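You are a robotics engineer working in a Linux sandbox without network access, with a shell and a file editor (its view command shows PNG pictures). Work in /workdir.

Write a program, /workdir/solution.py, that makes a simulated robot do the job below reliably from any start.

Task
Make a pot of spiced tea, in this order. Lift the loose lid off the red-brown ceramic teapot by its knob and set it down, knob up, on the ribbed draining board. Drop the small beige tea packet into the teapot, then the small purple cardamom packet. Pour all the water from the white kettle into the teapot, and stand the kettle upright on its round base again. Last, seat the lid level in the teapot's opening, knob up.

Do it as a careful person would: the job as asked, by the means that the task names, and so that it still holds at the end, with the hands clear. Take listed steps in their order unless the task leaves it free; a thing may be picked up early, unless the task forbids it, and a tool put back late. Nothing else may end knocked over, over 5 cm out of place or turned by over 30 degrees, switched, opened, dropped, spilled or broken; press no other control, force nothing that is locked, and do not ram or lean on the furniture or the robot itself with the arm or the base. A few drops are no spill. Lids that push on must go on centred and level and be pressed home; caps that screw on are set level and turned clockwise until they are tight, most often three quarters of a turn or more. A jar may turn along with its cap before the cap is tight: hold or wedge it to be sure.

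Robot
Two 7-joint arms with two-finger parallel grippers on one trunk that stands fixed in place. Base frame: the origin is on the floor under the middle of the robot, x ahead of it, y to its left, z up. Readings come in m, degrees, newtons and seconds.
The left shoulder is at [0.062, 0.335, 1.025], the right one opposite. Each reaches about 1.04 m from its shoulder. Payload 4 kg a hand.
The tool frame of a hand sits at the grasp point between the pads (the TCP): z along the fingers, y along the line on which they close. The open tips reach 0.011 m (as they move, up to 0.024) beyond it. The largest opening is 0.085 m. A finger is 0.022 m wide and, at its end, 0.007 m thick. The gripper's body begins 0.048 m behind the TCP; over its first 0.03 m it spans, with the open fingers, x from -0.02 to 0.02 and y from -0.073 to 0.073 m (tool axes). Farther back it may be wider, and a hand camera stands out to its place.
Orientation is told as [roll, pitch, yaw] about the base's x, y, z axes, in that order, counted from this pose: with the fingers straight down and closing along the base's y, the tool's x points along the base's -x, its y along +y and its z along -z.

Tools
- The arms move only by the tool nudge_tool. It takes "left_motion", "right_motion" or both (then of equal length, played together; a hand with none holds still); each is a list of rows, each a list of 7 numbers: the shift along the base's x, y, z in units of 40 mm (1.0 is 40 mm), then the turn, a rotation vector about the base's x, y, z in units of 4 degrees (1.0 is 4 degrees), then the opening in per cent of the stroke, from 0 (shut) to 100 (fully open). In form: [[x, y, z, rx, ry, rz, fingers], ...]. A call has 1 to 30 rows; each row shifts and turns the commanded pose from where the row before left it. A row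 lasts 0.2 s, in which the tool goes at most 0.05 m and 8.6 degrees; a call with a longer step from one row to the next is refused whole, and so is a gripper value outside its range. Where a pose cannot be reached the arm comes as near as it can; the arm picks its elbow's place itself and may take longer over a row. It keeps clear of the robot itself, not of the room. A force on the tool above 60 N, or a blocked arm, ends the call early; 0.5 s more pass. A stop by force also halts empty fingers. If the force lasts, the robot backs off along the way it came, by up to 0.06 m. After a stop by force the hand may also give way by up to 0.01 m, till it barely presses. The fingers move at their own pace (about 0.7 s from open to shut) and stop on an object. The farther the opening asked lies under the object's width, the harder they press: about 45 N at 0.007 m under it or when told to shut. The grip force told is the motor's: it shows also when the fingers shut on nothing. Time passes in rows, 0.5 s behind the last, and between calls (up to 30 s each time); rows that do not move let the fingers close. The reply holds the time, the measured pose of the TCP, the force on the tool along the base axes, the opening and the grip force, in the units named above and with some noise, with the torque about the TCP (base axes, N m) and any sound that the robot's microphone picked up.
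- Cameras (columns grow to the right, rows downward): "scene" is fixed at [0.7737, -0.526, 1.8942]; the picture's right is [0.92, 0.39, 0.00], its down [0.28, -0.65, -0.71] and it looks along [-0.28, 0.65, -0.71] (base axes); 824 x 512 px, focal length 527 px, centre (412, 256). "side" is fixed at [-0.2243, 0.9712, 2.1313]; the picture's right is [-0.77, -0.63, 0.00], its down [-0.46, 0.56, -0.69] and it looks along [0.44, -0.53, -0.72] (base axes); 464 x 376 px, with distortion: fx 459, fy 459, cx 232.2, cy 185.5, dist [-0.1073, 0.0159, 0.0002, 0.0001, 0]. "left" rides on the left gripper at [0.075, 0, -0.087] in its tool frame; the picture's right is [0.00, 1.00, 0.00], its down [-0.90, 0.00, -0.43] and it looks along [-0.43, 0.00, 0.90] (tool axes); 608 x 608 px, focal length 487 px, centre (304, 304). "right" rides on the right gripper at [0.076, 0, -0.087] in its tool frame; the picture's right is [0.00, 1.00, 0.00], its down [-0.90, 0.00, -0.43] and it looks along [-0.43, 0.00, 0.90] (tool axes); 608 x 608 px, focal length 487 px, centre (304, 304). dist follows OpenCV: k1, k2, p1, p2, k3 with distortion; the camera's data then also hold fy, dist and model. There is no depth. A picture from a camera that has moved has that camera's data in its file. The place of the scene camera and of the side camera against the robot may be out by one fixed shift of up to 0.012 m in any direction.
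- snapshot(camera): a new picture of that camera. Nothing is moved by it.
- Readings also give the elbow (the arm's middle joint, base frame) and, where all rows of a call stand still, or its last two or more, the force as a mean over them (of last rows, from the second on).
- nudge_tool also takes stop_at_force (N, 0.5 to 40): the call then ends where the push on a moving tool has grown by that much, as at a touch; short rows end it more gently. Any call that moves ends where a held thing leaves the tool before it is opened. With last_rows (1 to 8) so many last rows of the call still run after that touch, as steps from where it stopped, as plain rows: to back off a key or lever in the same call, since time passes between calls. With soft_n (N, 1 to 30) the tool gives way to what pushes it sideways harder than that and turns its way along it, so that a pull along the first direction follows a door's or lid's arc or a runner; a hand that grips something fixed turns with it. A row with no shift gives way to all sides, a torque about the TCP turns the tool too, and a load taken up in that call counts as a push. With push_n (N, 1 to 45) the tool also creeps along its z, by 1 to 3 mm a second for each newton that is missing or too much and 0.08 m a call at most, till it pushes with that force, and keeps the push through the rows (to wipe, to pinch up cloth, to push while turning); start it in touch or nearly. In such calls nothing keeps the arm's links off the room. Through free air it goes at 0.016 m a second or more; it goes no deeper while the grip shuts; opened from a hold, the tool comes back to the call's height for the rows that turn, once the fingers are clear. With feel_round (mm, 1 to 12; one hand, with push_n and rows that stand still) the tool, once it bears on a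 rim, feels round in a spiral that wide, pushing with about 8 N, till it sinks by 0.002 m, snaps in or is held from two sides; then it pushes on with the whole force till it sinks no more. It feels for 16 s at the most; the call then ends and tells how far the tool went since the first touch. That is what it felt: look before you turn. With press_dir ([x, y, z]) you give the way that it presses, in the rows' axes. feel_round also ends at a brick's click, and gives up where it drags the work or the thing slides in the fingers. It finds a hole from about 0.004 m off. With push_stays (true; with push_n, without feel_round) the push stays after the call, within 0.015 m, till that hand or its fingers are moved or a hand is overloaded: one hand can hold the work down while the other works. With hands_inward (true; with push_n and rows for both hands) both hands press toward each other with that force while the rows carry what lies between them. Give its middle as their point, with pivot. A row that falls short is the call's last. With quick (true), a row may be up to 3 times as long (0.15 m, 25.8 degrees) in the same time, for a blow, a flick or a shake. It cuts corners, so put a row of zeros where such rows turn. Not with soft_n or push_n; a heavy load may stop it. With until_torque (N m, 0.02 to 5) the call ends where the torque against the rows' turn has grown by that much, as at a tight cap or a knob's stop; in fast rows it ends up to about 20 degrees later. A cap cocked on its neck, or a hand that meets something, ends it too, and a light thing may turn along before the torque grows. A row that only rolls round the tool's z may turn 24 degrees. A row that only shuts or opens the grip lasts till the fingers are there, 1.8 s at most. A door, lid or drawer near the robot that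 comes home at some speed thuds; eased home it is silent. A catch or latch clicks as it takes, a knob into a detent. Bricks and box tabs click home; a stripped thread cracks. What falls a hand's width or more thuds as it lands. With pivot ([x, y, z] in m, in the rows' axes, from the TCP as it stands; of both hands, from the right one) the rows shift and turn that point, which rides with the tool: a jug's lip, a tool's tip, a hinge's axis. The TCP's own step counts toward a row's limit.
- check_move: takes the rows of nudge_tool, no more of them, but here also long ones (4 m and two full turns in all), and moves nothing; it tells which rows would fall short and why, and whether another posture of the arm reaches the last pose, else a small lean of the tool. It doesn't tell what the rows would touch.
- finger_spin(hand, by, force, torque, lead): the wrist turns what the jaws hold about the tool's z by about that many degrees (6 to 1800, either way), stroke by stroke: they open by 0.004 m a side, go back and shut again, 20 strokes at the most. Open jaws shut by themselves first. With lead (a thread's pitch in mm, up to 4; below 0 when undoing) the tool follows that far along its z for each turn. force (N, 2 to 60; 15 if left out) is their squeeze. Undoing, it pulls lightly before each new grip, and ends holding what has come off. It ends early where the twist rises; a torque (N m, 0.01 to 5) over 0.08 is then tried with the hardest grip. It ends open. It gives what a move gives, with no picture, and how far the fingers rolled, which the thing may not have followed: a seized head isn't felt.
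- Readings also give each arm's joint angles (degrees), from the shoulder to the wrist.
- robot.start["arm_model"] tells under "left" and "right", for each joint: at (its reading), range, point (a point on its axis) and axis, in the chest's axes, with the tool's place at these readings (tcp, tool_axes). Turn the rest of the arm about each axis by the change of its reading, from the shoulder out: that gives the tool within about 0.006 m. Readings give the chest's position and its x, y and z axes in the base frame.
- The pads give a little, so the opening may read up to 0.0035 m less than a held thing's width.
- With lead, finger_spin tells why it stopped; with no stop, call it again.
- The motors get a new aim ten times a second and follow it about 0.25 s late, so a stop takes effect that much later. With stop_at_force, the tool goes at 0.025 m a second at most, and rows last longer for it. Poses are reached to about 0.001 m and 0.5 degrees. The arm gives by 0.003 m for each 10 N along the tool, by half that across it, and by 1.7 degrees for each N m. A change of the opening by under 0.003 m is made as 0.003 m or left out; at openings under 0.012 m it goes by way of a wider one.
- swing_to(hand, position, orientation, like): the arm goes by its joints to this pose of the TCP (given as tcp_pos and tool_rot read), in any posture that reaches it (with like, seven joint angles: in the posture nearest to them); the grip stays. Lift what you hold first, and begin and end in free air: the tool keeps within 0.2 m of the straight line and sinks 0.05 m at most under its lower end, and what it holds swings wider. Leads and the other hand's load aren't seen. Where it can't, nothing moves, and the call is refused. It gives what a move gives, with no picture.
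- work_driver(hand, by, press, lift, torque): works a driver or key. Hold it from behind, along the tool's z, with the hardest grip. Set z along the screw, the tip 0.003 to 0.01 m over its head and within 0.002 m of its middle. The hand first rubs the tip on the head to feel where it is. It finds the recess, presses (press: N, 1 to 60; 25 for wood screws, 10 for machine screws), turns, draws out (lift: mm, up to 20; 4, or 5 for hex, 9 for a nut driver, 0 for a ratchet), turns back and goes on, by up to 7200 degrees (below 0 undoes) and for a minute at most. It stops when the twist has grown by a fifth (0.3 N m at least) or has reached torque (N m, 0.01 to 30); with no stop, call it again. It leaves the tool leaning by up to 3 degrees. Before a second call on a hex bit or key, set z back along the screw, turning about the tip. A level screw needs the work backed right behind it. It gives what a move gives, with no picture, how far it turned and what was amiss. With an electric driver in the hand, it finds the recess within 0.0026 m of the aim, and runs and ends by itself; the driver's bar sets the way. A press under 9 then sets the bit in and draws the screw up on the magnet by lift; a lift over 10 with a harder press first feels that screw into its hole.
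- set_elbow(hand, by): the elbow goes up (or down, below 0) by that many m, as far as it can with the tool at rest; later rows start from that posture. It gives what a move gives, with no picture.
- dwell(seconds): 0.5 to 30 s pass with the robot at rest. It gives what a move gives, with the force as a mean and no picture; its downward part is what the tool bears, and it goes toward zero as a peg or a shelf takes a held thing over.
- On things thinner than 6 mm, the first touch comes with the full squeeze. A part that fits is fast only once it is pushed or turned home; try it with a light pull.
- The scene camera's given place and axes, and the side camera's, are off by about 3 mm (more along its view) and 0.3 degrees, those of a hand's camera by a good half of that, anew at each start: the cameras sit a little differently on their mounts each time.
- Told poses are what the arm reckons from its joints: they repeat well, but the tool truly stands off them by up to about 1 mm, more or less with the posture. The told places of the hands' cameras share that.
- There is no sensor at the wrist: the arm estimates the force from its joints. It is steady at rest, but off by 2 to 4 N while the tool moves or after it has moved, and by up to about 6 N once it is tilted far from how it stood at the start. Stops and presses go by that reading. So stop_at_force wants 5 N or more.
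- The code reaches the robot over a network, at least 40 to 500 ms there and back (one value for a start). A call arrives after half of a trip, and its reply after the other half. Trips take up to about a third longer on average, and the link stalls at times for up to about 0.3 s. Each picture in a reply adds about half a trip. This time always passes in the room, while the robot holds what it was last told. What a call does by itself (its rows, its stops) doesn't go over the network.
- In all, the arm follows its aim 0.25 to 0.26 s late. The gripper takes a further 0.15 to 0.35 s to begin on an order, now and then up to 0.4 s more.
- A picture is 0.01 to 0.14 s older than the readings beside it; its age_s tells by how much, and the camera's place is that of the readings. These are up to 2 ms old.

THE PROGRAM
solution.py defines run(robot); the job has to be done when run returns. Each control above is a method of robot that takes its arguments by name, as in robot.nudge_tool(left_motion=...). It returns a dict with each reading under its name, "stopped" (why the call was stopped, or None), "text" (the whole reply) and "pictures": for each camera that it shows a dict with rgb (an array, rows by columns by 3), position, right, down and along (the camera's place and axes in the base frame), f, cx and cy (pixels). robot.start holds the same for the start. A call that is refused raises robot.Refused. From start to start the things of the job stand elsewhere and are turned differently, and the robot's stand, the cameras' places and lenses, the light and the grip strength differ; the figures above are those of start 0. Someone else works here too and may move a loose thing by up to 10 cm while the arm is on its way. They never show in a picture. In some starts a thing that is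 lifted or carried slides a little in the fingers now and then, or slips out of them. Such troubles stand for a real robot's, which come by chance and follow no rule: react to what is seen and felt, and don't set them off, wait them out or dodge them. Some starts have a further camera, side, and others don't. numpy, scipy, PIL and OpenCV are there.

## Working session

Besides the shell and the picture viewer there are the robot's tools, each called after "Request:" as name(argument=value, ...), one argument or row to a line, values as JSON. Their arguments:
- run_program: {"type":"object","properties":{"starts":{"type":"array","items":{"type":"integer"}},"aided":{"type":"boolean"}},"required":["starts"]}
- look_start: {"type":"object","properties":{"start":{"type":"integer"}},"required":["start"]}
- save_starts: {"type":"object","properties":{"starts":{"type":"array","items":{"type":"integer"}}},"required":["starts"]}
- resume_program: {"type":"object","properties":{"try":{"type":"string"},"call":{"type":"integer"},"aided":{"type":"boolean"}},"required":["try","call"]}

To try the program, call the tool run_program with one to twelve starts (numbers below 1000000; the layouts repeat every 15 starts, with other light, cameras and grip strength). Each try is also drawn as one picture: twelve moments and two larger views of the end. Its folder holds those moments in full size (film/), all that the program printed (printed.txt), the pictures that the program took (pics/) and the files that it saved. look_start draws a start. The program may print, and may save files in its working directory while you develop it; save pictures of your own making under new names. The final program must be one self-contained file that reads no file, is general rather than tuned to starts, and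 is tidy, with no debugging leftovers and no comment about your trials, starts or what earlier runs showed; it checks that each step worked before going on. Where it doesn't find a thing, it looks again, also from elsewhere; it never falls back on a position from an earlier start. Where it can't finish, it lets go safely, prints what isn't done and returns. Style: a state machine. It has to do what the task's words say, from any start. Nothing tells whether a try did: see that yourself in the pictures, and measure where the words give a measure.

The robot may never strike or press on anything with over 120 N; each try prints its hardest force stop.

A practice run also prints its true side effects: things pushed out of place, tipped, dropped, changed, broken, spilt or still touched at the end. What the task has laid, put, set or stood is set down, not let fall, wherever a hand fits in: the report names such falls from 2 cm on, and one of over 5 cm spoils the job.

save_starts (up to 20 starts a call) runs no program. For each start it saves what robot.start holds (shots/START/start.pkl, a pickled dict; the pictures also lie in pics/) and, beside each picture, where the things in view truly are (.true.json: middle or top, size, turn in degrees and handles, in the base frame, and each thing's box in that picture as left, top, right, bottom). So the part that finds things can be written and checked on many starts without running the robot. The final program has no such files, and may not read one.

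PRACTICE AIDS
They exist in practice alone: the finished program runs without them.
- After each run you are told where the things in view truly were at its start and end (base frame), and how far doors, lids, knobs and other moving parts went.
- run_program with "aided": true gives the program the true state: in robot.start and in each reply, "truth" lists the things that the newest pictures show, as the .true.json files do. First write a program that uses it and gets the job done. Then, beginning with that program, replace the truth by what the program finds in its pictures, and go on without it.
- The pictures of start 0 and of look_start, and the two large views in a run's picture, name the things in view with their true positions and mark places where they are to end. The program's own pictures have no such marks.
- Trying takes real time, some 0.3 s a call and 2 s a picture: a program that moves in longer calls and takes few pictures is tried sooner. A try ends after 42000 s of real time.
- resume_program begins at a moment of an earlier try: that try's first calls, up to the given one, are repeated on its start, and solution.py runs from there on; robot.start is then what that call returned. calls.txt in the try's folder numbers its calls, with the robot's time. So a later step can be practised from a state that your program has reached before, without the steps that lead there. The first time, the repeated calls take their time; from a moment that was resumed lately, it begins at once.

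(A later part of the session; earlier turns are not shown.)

View /workdir/v/all_scene0.png

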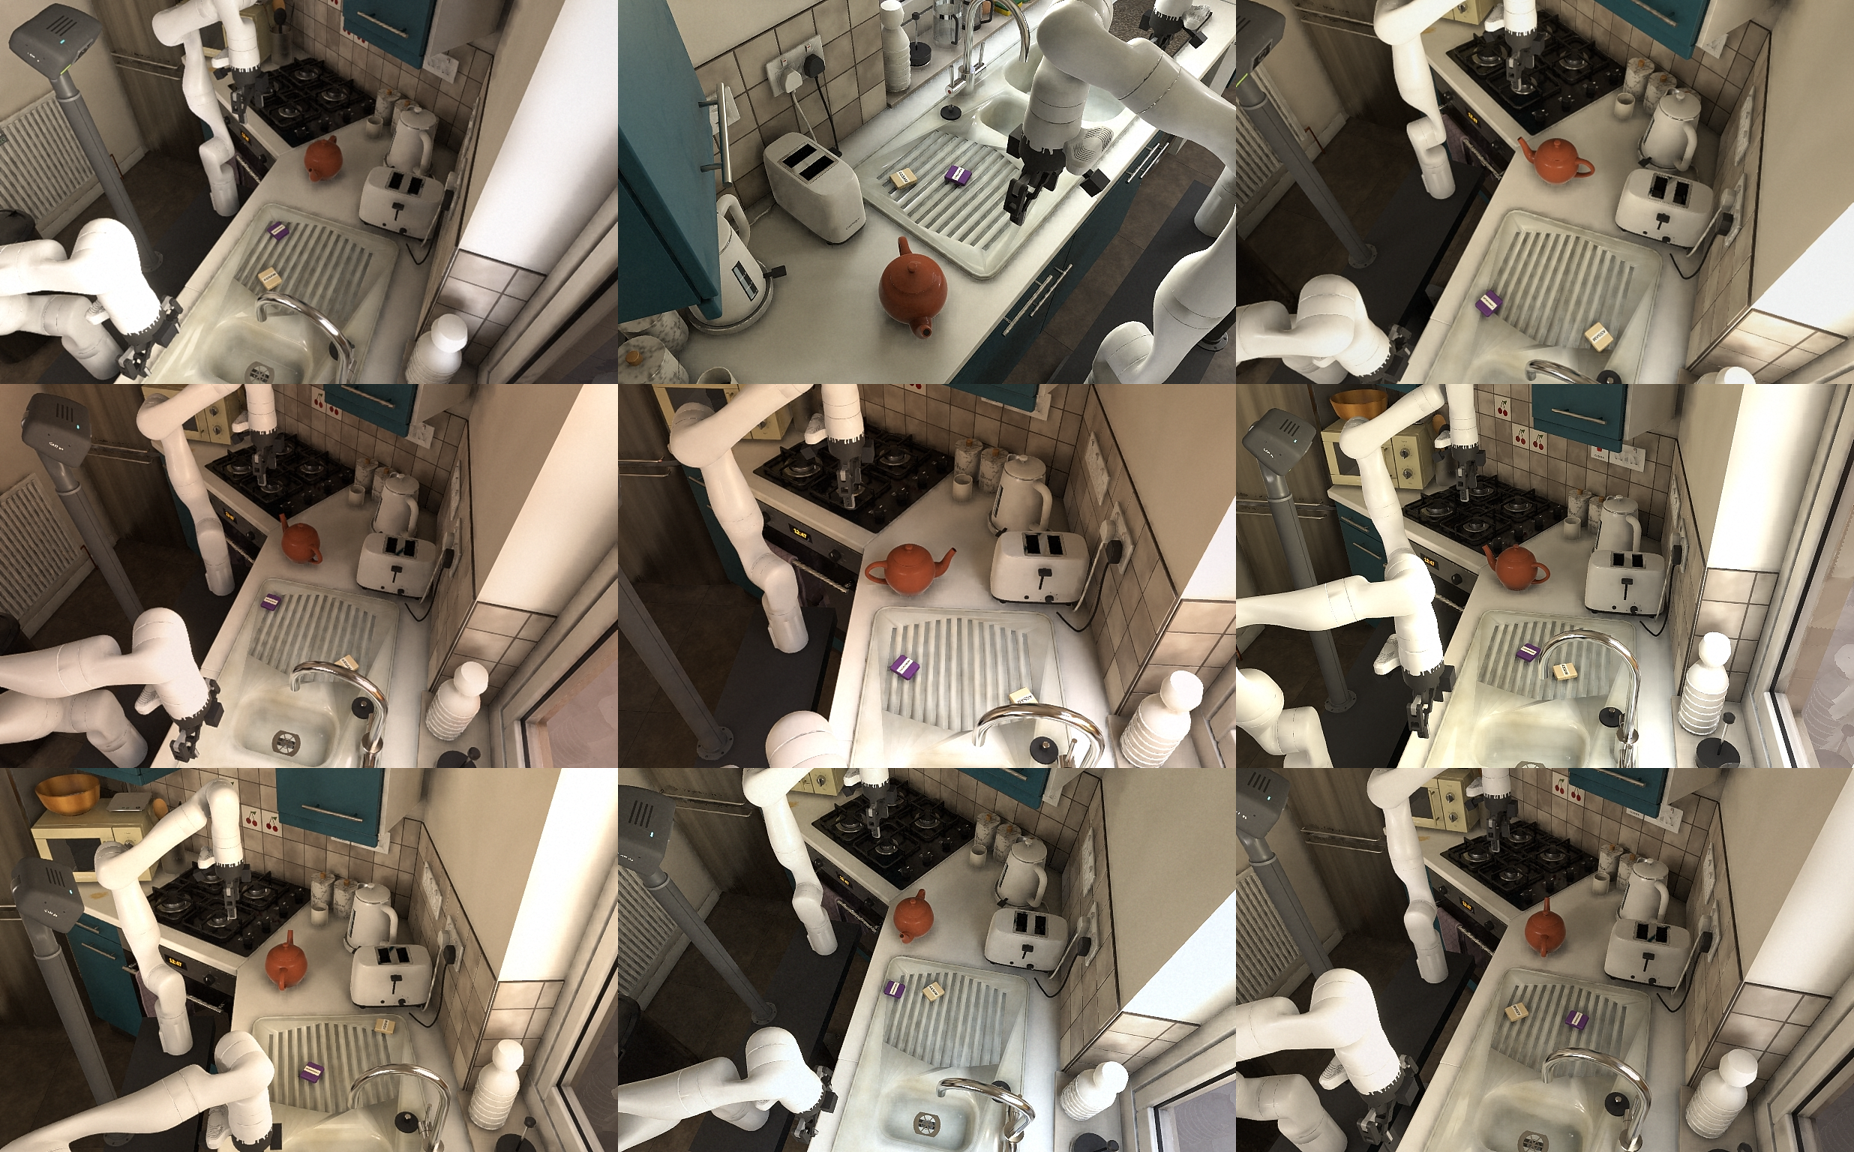

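View /workdir/v/all_left0.png

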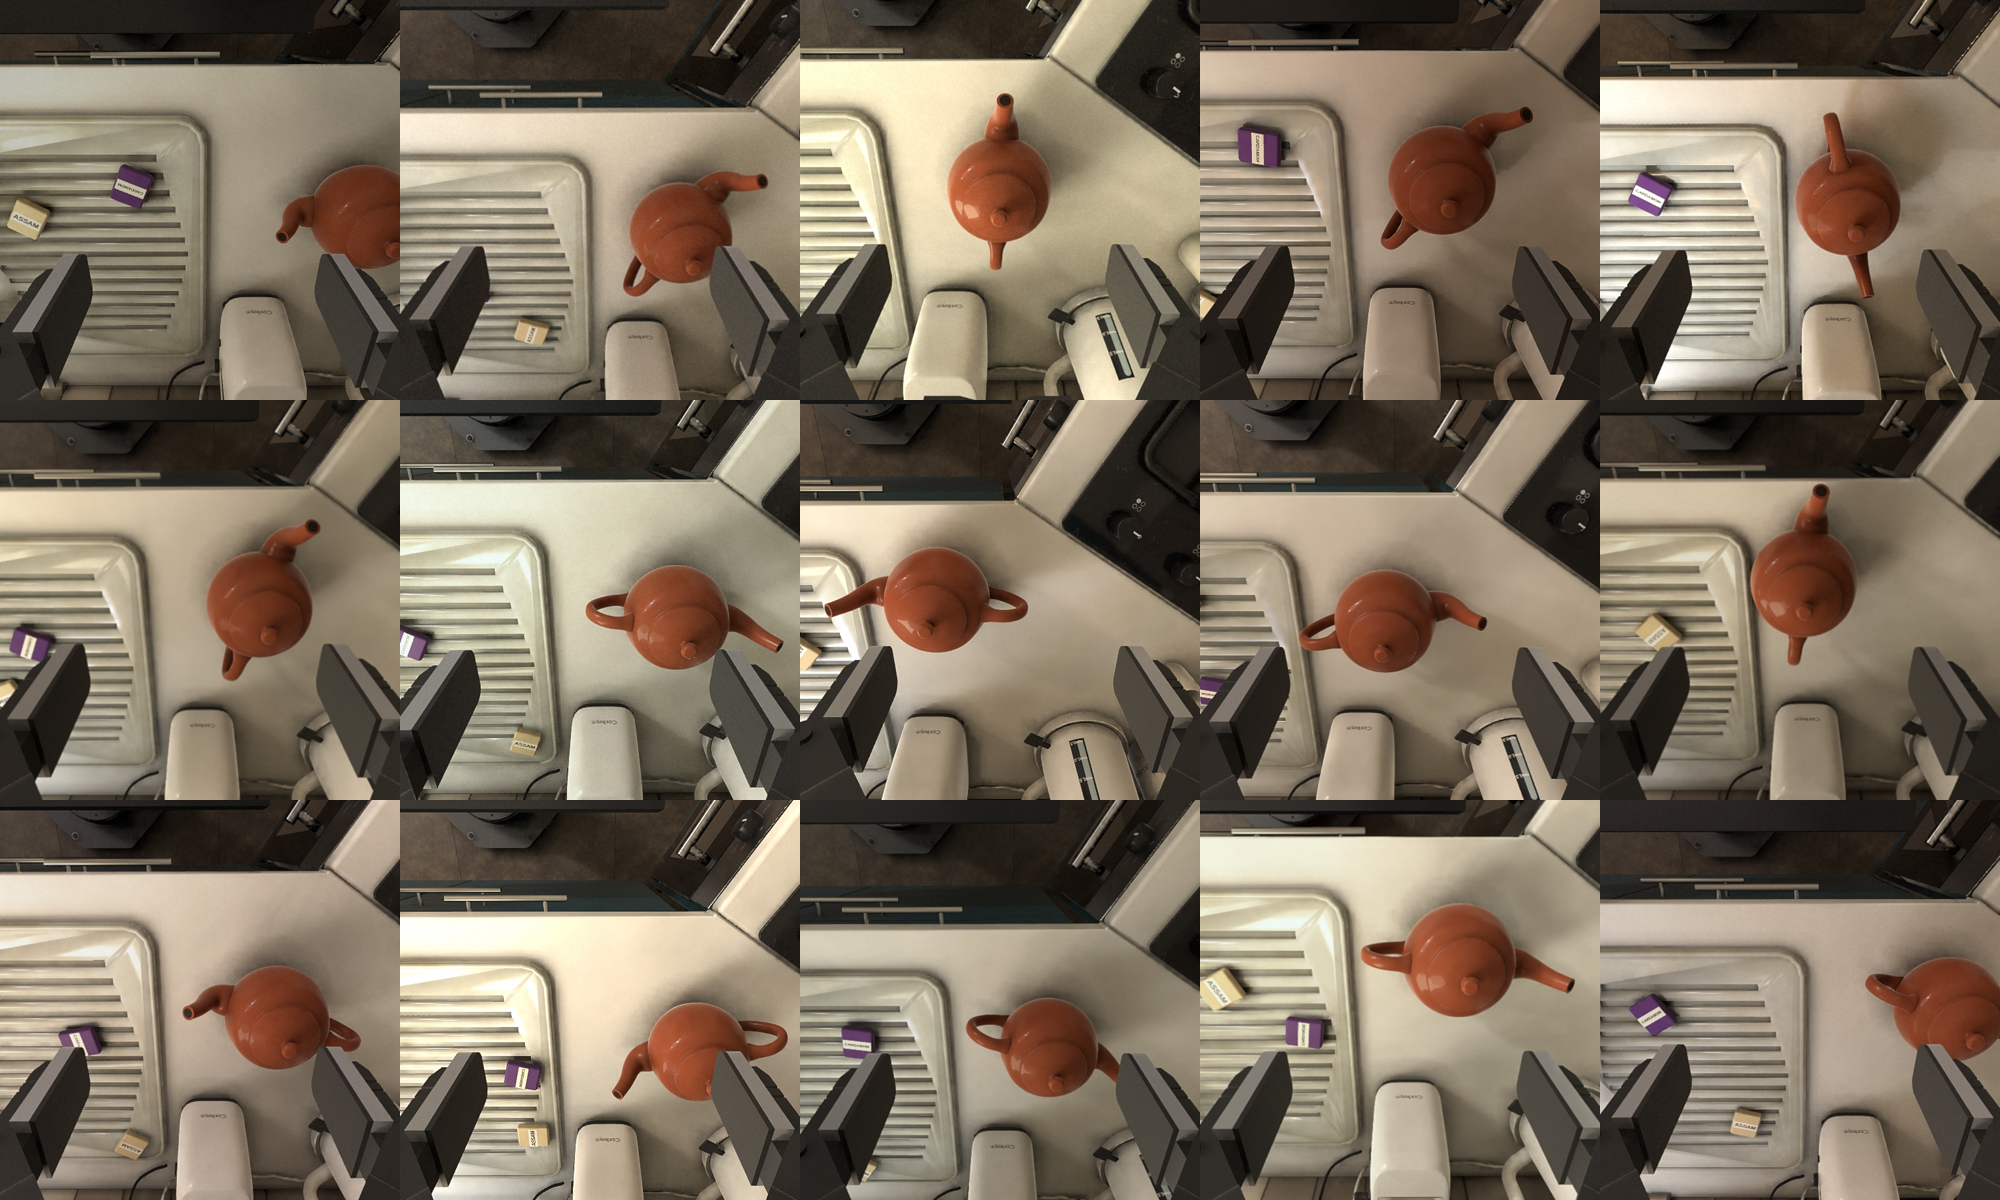

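```bash
cd /workdir; python3 -c "
from PIL import Image
import json
W=Image.new('RGB',(1800,1400))
k=0
for i in range(20):
  for cam in ('scene',):
    th={t['name']:t for t in json.load(open(f'shots/{i}/pics/000_{cam}.true.json'))['things']}
    if 'kettle' in th and 'box' in th['kettle']:
        b=th['kettle']['box']; cx=(b[0]+b[2])//2; cy=(b[1]+b[3])//2
        im=Image.open(f'shots/{i}/pics/000_{cam}.png').crop((cx-72,cy-70,cx+72,cy+70)).resize((360,350),Image.LANCZOS)
        W.paste(im,(k%5*360,k//5*350)); k+=1
W.save('v/kettles.png')
W=Image.new('RGB',(464*4,376*3))
for i in range(12):
    W.paste(Image.open(f'shots/{i}/pics/000_side.png'),(i%4*464,i//4*376))
W.save('v/sides.png')
"; cat shots/18/pics/000_scene.true.json | python3 -m json.tool | grep -A40 'kettle lid' | tr -d ' \n'; cat shots/18/pics/000_side.true.json
```

```text
"name":"kettlelid","centre":[0.677,0.648,1.125],"handles":[[0.668,0.662,1.148]],"moves":"turns","axis":[0.87,0.5,0.0],"pivot":[0.705,0.597,1.125],"now":-0.0,"shut_open":[0.0,82.0],"box":[517,104,573,140]}]}{"time_s": 0.0, "things": [{"name": "teapot lid", "centre": [0.362, 0.419, 1.039], "size": [0.086, 0.086, 0.04], "yaw": -39.0, "tilt": 0, "foot_top_z": [1.019, 1.059], "handles": [[0.362, 0.419, 1.055]], "box": [186, 260, 225, 293]}, {"name": "draining board", "top": [0.5, 0.085, 0.918], "size": [0.38, 0.33], "yaw": 0.0}, {"name": "assam packet", "centre": [0.614, 0.0, 0.925], "size": [0.05, 0.058, 0.014], "yaw": -42.0, "tilt": 0, "foot_top_z": [0.918, 0.932], "box": [143, 165, 166, 182]}, {"name": "teapot", "centre": [0.359, 0.421, 0.969], "size": [0.253, 0.14, 0.119], "yaw": -39.0, "tilt": 0, "foot_top_z": [0.91, 1.029], "handles": [[0.453, 0.345, 0.978]], "box": [172, 252, 248, 326]}, {"name": "cardamom packet", "centre": [0.331,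 0.166, 0.925], "size": [0.05, 0.058, 0.014], "yaw": -10.0, "tilt": 0, "foot_top_z": [0.918, 0.932], "box": [233, 215, 249, 235]}, {"name": "kettle", "centre": [0.69, 0.623, 1.024], "size": [0.219, 0.156, 0.196], "yaw": -60.0, "tilt": 0, "foot_top_z": [0.926, 1.122], "handles": [[0.737, 0.542, 1.039]], "box": [65, 370, 78, 381]}, {"name": "tap spout", "centre": [0.636, -0.211, 1.179], "handles": [[0.619, -0.208, 1.255]], "moves": "turns", "axis": [0.0, 0.0, 1.0], "pivot": [0.713, -0.22, 0.996], "now": 0.0, "shut_open": [0.0, 72.0], "box": [132, 38, 198, 113]}, {"name": "cold tap", "centre": [0.713, -0.285, 0.966], "handles": [[0.713, -0.291, 1.025]], "moves": "turns", "axis": [0.0, -1.0, 0.0], "pivot": [0.713, -0.271, 0.96], "now": 0.0, "shut_open": [0.0, 80.0], "box": [145, 87, 156, 114]}, {"name": "gas hob front left knob", "centre": [0.234, 0.665, 0.93], "handles": [[0.234, 0.665, 0.933]], "moves": "turns", "axis": [0.0, 0.0, -1.0], "pivot": [0.234, 0.665, 0.916], "now": 0.0, "shut_open": [0.0, 160.0]}, {"name": "hot tap", "centre": [0.713, -0.155, 0.966], "handles": [[0.713, -0.149, 1.025]], "moves": "turns", "axis": [0.0, -1.0, 0.0], "pivot": [0.713, -0.169, 0.96], "now": 0.0, "shut_open": [0.0, 80.0], "box": [132, 110, 145, 138]}, {"name": "sink plug", "centre": [0.68, -0.11, 0.933], "size": [0.06, 0.06, 0.03], "yaw": 0.0, "tilt": 0, "foot_top_z": [0.918, 0.948], "box": [136, 143, 155, 157]}, {"name": "kettle lid", "centre": [0.677, 0.648, 1.125], "handles": [[0.668, 0.662, 1.148]], "moves": "turns", "axis": [0.87, 0.5, 0.0], "pivot": [0.705, 0.597, 1.125], "now": -0.0, "shut_open": [0.0, 82.0]}]}
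```

View /workdir/v/kettles.png

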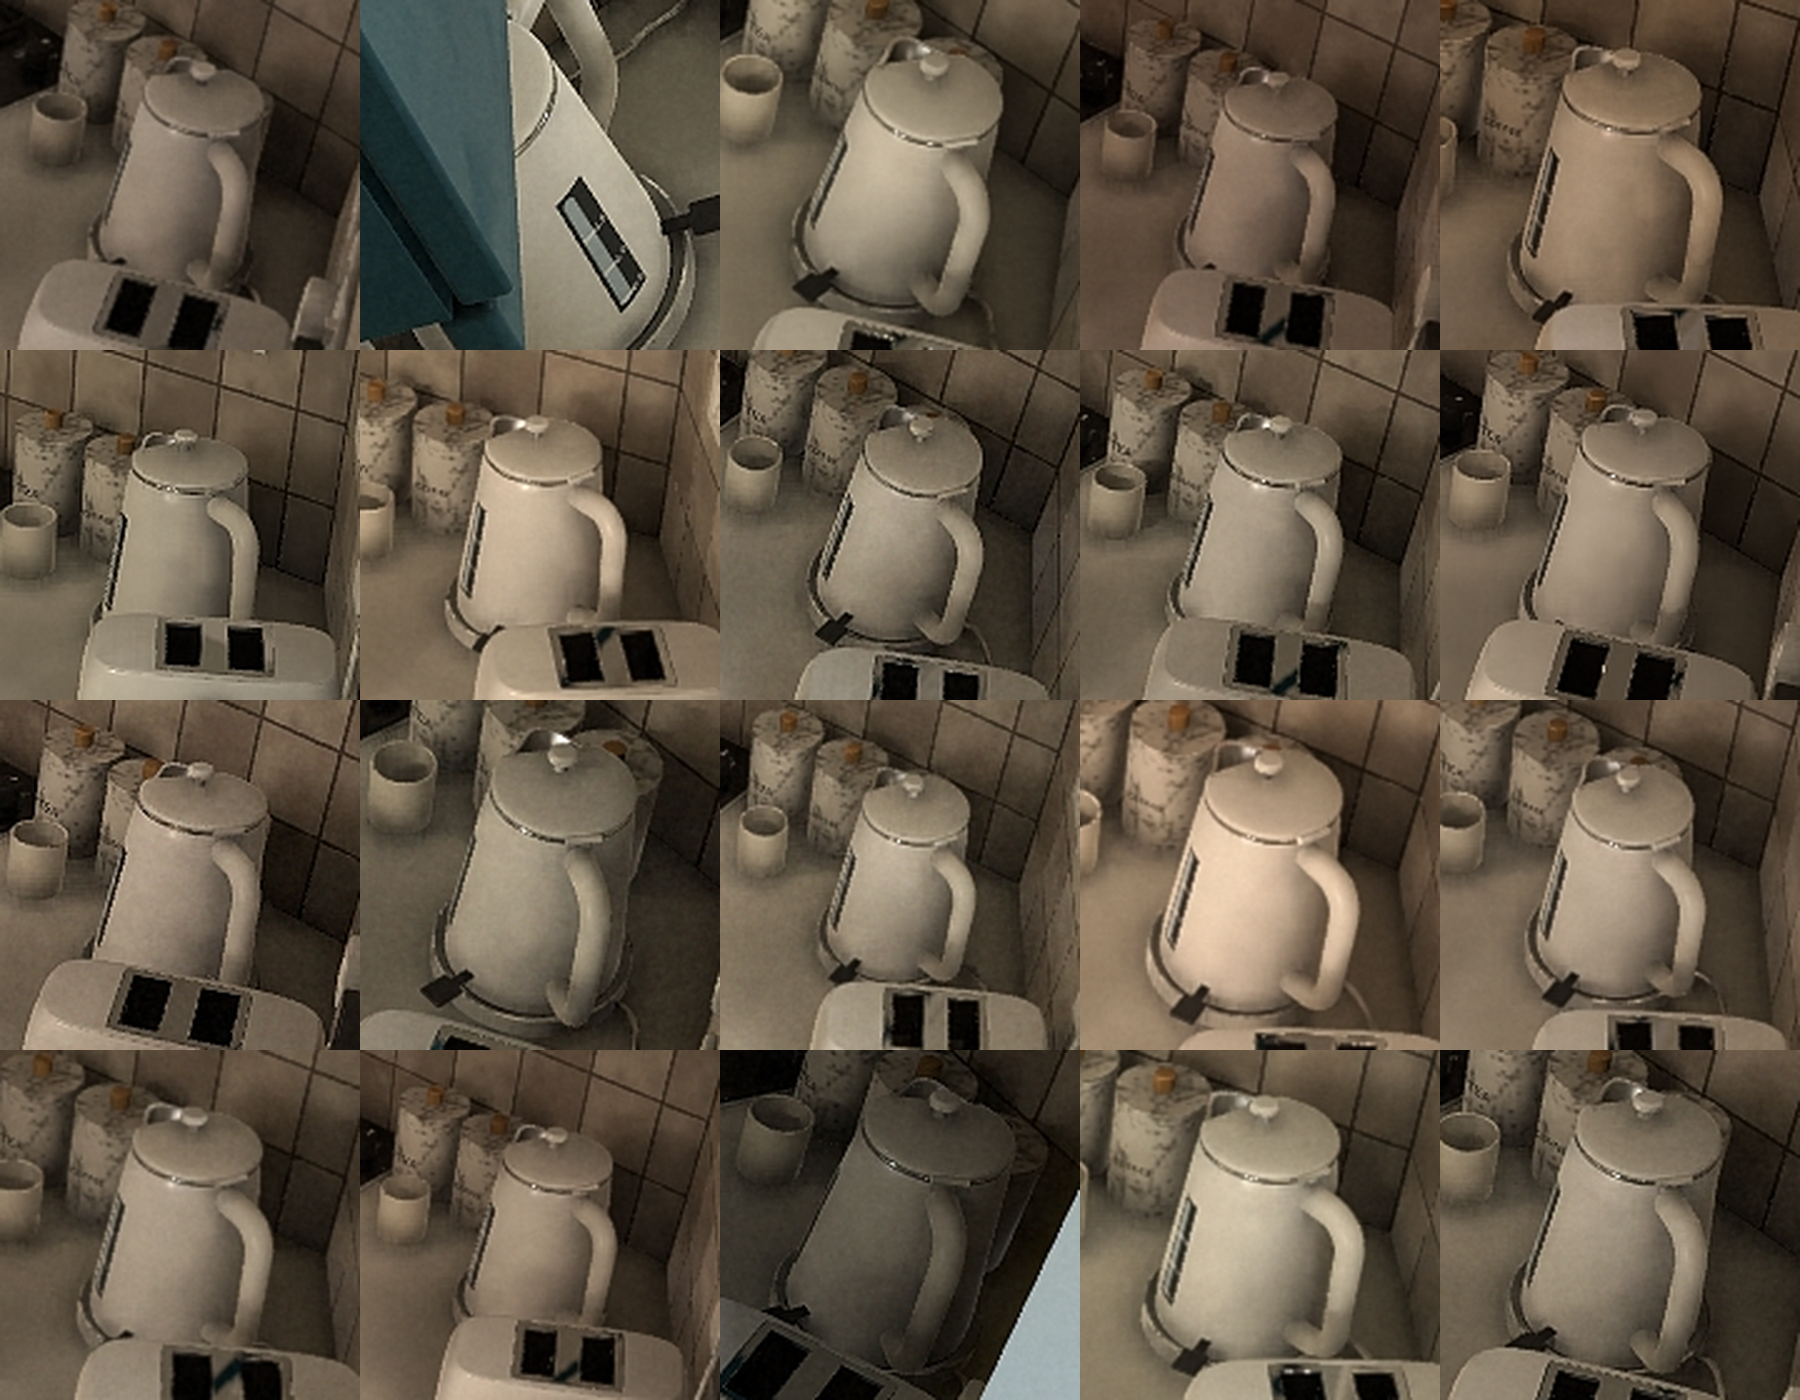

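View /workdir/v/sides.png

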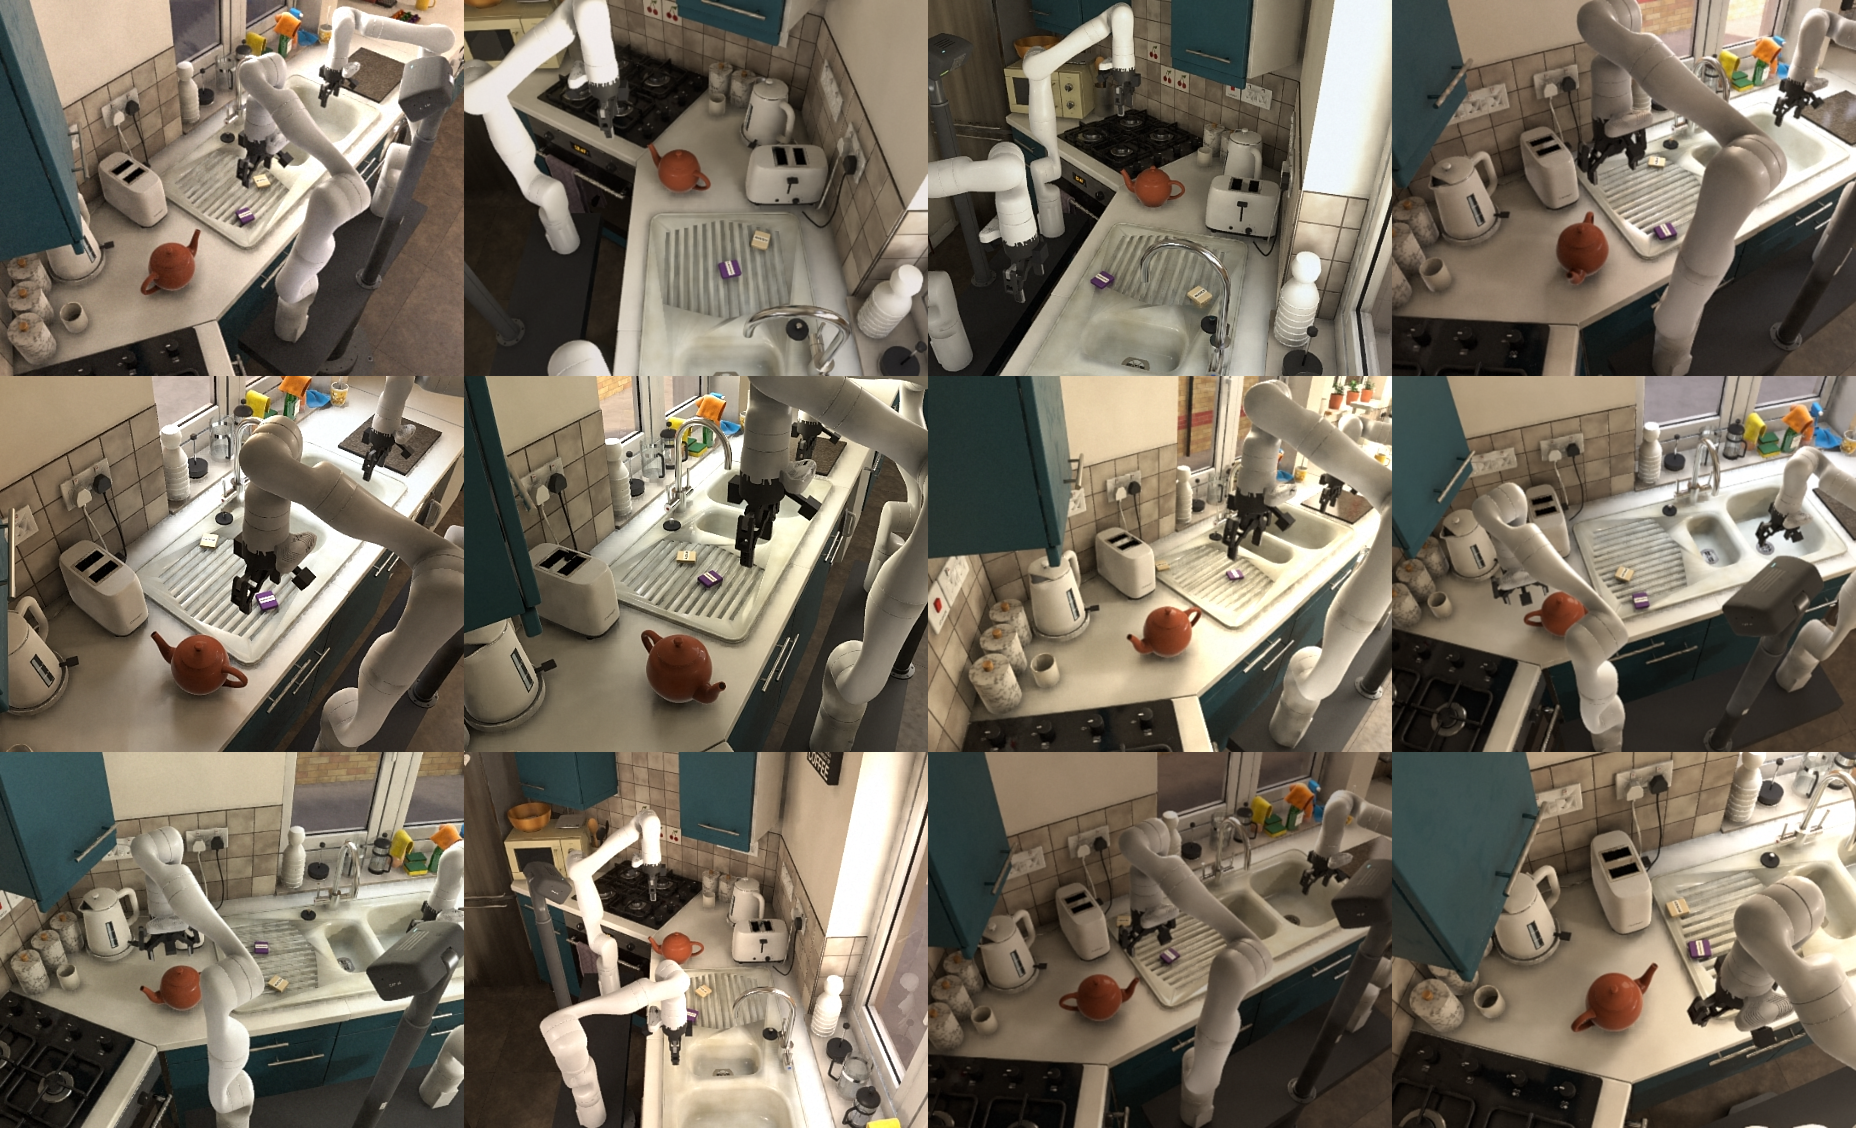

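```bash
mkdir -p /workdir/dev; cd /workdir; cat > dev/kin.py <<'E'
import numpy as np, pickle, json
from scipy.spatial.transform import Rotation as Rot
from scipy.optimize import least_squares
R0=np.diag([-1.,1,-1])
def rpy2R(rpy): return Rot.from_euler('xyz',rpy,degrees=True).as_matrix()@R0
def R2rpy(R): return Rot.from_matrix(R@R0).as_euler('xyz',degrees=True)
def rv(v): return Rot.from_rotvec(np.radians(v)).as_matrix()
class Arm:
    def __init__(s,start,hand='left'):
        m=start['arm_model'][hand]; c=np.array(start['chest position'])
        s.at=np.array(m['at']); s.rng=np.array(m['range']); s.pt=np.array(m['point'])+c
        s.ax=np.array(m['axis']); s.ax/=np.linalg.norm(s.ax,axis=1)[:,None]
        s.tcp=np.array(m['tcp'])+c; s.R=Rot.from_matrix(np.array(m['tool_axes']).T).as_matrix()
    def fk(s,q,full=False):
        R=np.eye(3);t=np.zeros(3);pts=[];axs=[]
        for i in range(7):
            pts.append(R@s.pt[i]+t);axs.append(R@s.ax[i])
            Ri=rv(s.ax[i]*(q[i]-s.at[i])); ti=s.pt[i]-Ri@s.pt[i]
            t=R@ti+t;R=R@Ri
        if full: return R@s.tcp+t,R@s.R,np.array(pts),np.array(axs)
        return R@s.tcp+t,R@s.R
    def ik(s,p,R,q0,n=60,margin=1):
        q=np.array(q0,float)
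        for it in range(n):
            P,Rr,pts,axs=s.fk(q,True)
            e=np.r_[p-P,0.3*Rot.from_matrix(R@Rr.T).as_rotvec()]
            if np.linalg.norm(e)<2e-5: break
            J=np.vstack([np.cross(axs,P-pts).T,0.3*axs.T])
            free=np.ones(7,bool)
            for _ in range(3):
                Jf=J*free
                dq=np.degrees(Jf.T@np.linalg.solve(Jf@Jf.T+1e-4*np.eye(6),e))
                m=np.abs(dq).max()
                if m>15: dq*=15/m
                bad=((q+dq<s.rng[:,0]+margin)&(dq<0))|((q+dq>s.rng[:,1]-margin)&(dq>0))
                if not bad.any(): break
                free&=~bad
            q=np.clip(q+dq,s.rng[:,0]+margin,s.rng[:,1]-margin)
        return q,np.linalg.norm(e)
def load(i): return pickle.load(open(f'/workdir/shots/{i}/start.pkl','rb'))
def truth(i):
    import glob
    th={}
    for f in glob.glob(f'/workdir/shots/{i}/pics/*.true.json'):
        for t in json.load(open(f))['things']: th[t['name']]=t
    return th
def proj(c,P):
    d=np.asarray(P,float)-np.array(c['position'])
    z=d@np.array(c['along']); x=d@np.array(c['right'])/z; y=d@np.array(c['down'])/z
    if 'dist' in c:
        k=c['dist']; r2=x*x+y*y; g=1+k[0]*r2+k[1]*r2*r2; x=x*g;y=y*g
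    return np.stack([c['cx']+c['f']*x,c['cy']+c.get('fy',c['f'])*y],-1)
def ray(c,uv):
    uv=np.asarray(uv,float)
    x=(uv[...,0]-c['cx'])/c['f'];y=(uv[...,1]-c['cy'])/c.get('fy',c['f'])
    if 'dist' in c:
        k=c['dist'];x0,y0=x,y
        for _ in range(8):
            r2=x*x+y*y; g=1+k[0]*r2+k[1]*r2*r2; x=x0/g;y=y0/g
    d=x[...,None]*np.array(c['right'])+y[...,None]*np.array(c['down'])+np.array(c['along'])
    return d/np.linalg.norm(d,axis=-1,keepdims=True)
def onz(c,uv,z):
    d=ray(c,uv);p=np.array(c['position']); return p+d*((z-p[2])/d[...,2])[...,None]
def tri(obs):
    A=np.zeros((3,3));b=np.zeros(3)
    for c,uv in obs:
        d=ray(c,uv);M=np.eye(3)-np.outer(d,d);A+=M;b+=M@np.array(c['position'])
    P=np.linalg.solve(A,b)
    return P,[np.linalg.norm(proj(c,P)-uv).round(1) for c,uv in obs]
def frame(z,x):
    z=np.array(z,float);z/=np.linalg.norm(z);x=np.array(x,float);x-=z*(x@z);x/=np.linalg.norm(x)
    return np.c_[x,np.cross(z,x),z]
E
cat > t1.py <<'E'
import sys; sys.path.insert(0,'dev')
from kin import *
np.set_printoptions(precision=3,suppress=True)
s=load(0);A=Arm(s)
s2=load(2); print(A.fk(s2['left_joint angles']), s2['left_tcp_pos'], s2['left_joint angles'])
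print(A.fk(np.zeros(7),True))
for i in range(20): print(load(i)['left_joint angles'], load(i)['pictures']['left']['f'])
E
python3 t1.py; python3 -c "
from PIL import Image
W=Image.new('RGB',(1648,2048))
W.paste(Image.open('/workdir/shots/6/pics/000_scene.png').resize((1648,1024),Image.LANCZOS),(0,0))
W.paste(Image.open('/workdir/shots/1/pics/000_scene.png').resize((1648,1024),Image.LANCZOS),(0,1024))
W.crop((0,0,1648,1024)).save('/workdir/v/a.png');W.crop((0,1024,1648,2048)).save('/workdir/v/b.png')"
```

```text
(array([0.366, 0.401, 1.277]), array([[-1.   , -0.   ,  0.   ],
       [-0.   ,  1.   ,  0.001],
       [-0.   ,  0.001, -1.   ]])) [0.3661, 0.4013, 1.277] [40.8, 6.1, 65.5, 59.9, -6.2, 117.4, -158.3]
(array([0.06 , 0.329, 2.07 ]), array([[-1.,  0.,  0.],
       [-0., -1., -0.],
       [ 0., -0.,  1.]]), array([[0.06 , 0.33 , 0.896],
       [0.06 , 0.335, 1.025],
       [0.06 , 0.342, 1.235],
       [0.06 , 0.335, 1.446],
       [0.06 , 0.329, 1.654],
       [0.06 , 0.329, 1.76 ],
       [0.06 , 0.329, 1.928]]), array([[ 0.,  0., -1.],
       [ 0.,  1.,  0.],
       [ 0., -0.,  1.],
       [-0.,  1., -0.],
       [ 0., -0.,  1.],
       [-0.,  1.,  0.],
       [ 0., -0.,  1.]]))
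[17.2, -9.7, 0.8, 72.0, 0.1, 117.5, 163.8] 487.1
[-62.8, -6.8, -46.0, 67.2, -5.5, 117.5, -165.5] 487.1
[40.8, 6.1, 65.5, 59.9, -6.2, 117.4, -158.3] 487.1
[-31.6, -7.9, -16.3, 70.1, -2.5, 117.4, -165.6] 487.1
[-54.2, -7.0, -37.4, 68.2, -4.9, 117.5, -165.3] 487.1
[-32.1, -8.0, -16.6, 70.1, -2.5, 117.4, -165.5] 487.1
[-47.8, -7.3, -31.1, 68.8, -4.2, 117.4, -164.9] 487.1
[-10.1, -1.0, 14.2, 64.3, 0.3, 116.5, -155.5] 487.1
[-11.5, 0.1, 11.1, 63.3, 0.0, 116.6, -157.5] 487.1
[-52.7, -7.0, -35.7, 68.2, -4.7, 117.5, -165.0] 487.1
[-59.8, -6.1, -44.8, 67.0, -4.8, 117.5, -167.0] 487.1
[-54.3, -6.8, -38.1, 67.8, -4.7, 117.5, -165.8] 487.1
[-31.8, -8.0, -16.3, 70.2, -2.5, 117.4, -165.5] 487.1
[-55.5, -7.0, -38.6, 68.0, -4.9, 117.5, -165.3] 487.1
[16.9, -9.9, 0.8, 72.2, 0.2, 117.4, 164.0] 487.1
[-52.8, -7.0, -36.2, 68.2, -4.6, 117.4, -165.4] 487.1
[-32.0, -8.0, -16.5, 70.1, -2.6, 117.5, -165.5] 487.1
[-15.8, -1.5, 10.0, 64.8, 0.3, 116.7, -154.0] 487.1
[-15.5, -1.7, 11.1, 65.1, 0.4, 116.6, -153.4] 487.1
[-11.5, 0.1, 11.1, 63.2, 0.0, 116.6, -157.5] 487.1
```

View /workdir/v/a.png

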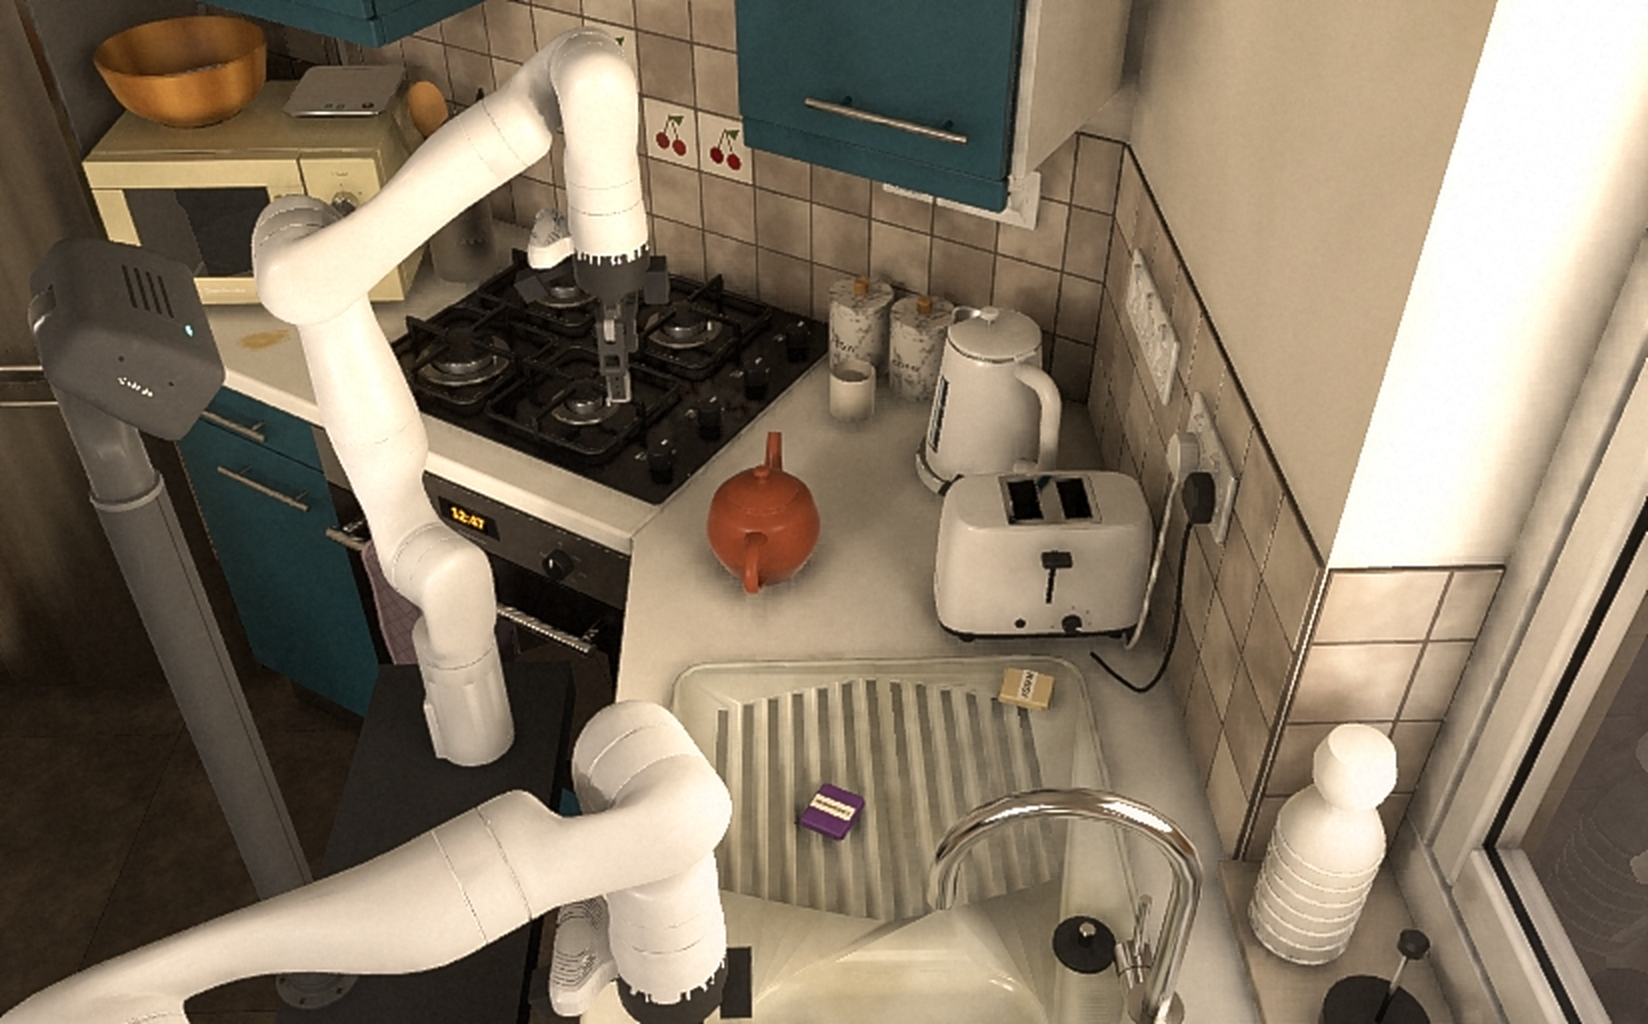

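View /workdir/v/b.png

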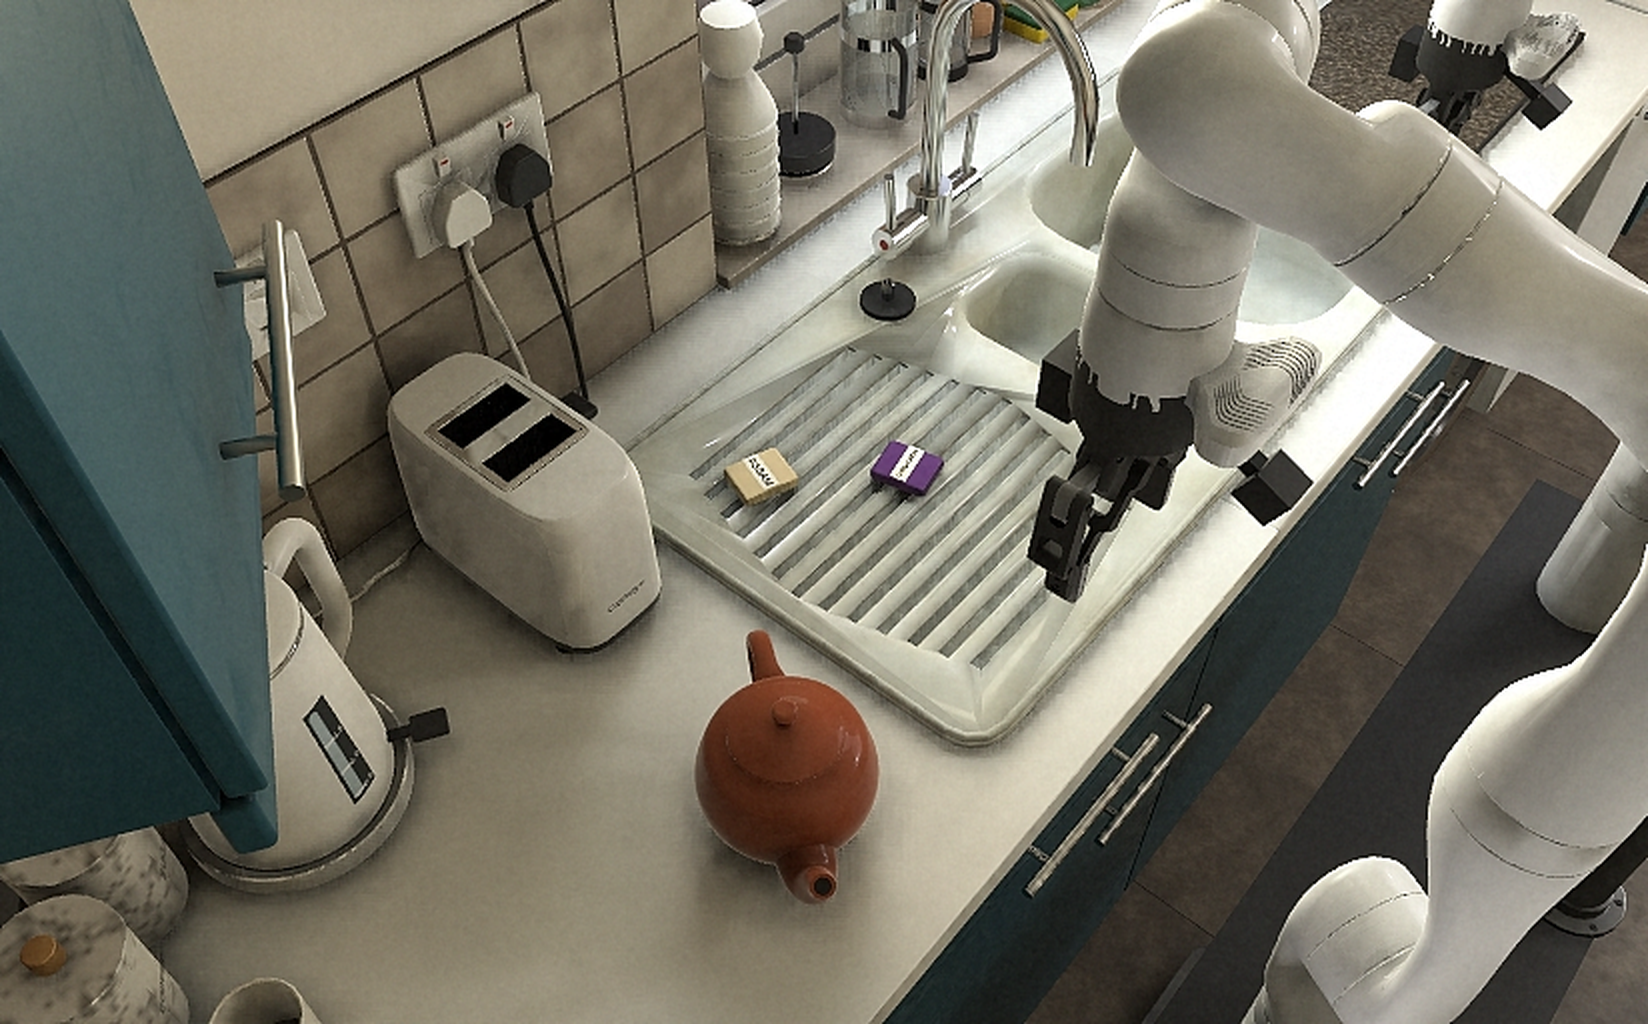

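```bash
cd /workdir; cat > t1.py <<'E'
import sys; sys.path.insert(0,'dev')
from kin import *
np.set_printoptions(precision=3,suppress=True)
def cam(i,n='scene'):
    c=dict(load(i)['pictures'][n]); o=np.array(truth(i)['draining board']['top'])-[.5,.085,.918]
    c['position']=c['position']-o; return c
a,b=cam(6),cam(1)
for n,pa,pb in [('slot -x+y',(1000,477),(507,491)),('slot +x+y',(1086,476),(427,432)),('slot +x-y',(1101,523),(507,376)),('slot -x-y',(1009,524),(590,431)),
 ('cupb',(1004,212),(277,838)),('h1',(806,101),(292,492)),('h2',(966,140),(274,223)),('plug',(1197,497),(522,172)),('wplug',(1183,455),(462,212)),('wallc',(1235,860),(718,290)),('tap end',(940,905),(1081,163))]:
    print(n,*tri([(a,np.array(pa)/2),(b,np.array(pb)/2)]))
for n,p in [('t',(945,635)),('t',(1140,635)),('wall',(1170,700)),('corner',(1088,405)),('edge',(633,542)),('edge',(615,700)),('hob',(655,503)),('hob',(826,345)),('mug',(852,420)),('b1',(680,665)),('b2',(1075,660))]: print(n,onz(a,np.array(p)/2,.91))
for n,p in [('t',(570,650)),('t',(420,545)),('t',(660,600))]: print(n,onz(b,np.array(p)/2,.915))
print(onz(a,np.array([745,148])/2,1.39),onz(a,np.array([1004,212])/2,1.39),onz(a,np.array([1122,92])/2,1.43))
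E
python3 t1.py
```

```text
slot -x+y [0.644 0.402 1.085] [np.float64(1.4), np.float64(2.1)]
slot +x+y [0.743 0.401 1.085] [np.float64(1.4), np.float64(2.1)]
slot +x-y [0.744 0.314 1.086] [np.float64(1.1), np.float64(1.5)]
slot -x-y [0.642 0.314 1.086] [np.float64(1.1), np.float64(1.5)]
cupb [0.587 0.722 1.19 ] [np.float64(42.3), np.float64(88.2)]
h1 [0.427 0.639 1.441] [np.float64(1.9), np.float64(5.0)]
h2 [0.595 0.529 1.443] [np.float64(2.2), np.float64(4.6)]
plug [0.809 0.212 1.205] [np.float64(2.5), np.float64(3.2)]
wplug [0.809 0.279 1.205] [np.float64(1.4), np.float64(1.8)]
wallc [ 0.833 -0.023  0.921] [np.float64(1.9), np.float64(1.7)]
tap end [ 0.515 -0.209  1.127] [np.float64(0.9), np.float64(0.8)]
t [0.579 0.32  0.91 ]
t [0.811 0.313 0.91 ]
wall [0.823 0.208 0.91 ]
corner [0.831 0.789 0.91 ]
edge [0.195 0.501 0.91 ]
edge [0.196 0.225 0.91 ]
hob [0.218 0.58  0.91 ]
hob [0.456 0.96  0.91 ]
mug [0.488 0.761 0.91 ]
b1 [0.267 0.279 0.91 ]
b2 [0.727 0.274 0.91 ]
t [0.603 0.407 0.915]
t [0.796 0.416 0.915]
t [0.581 0.318 0.915]
[0.354 0.623 1.39 ] [0.628 0.46  1.39 ] [0.789 0.673 1.43 ]
```

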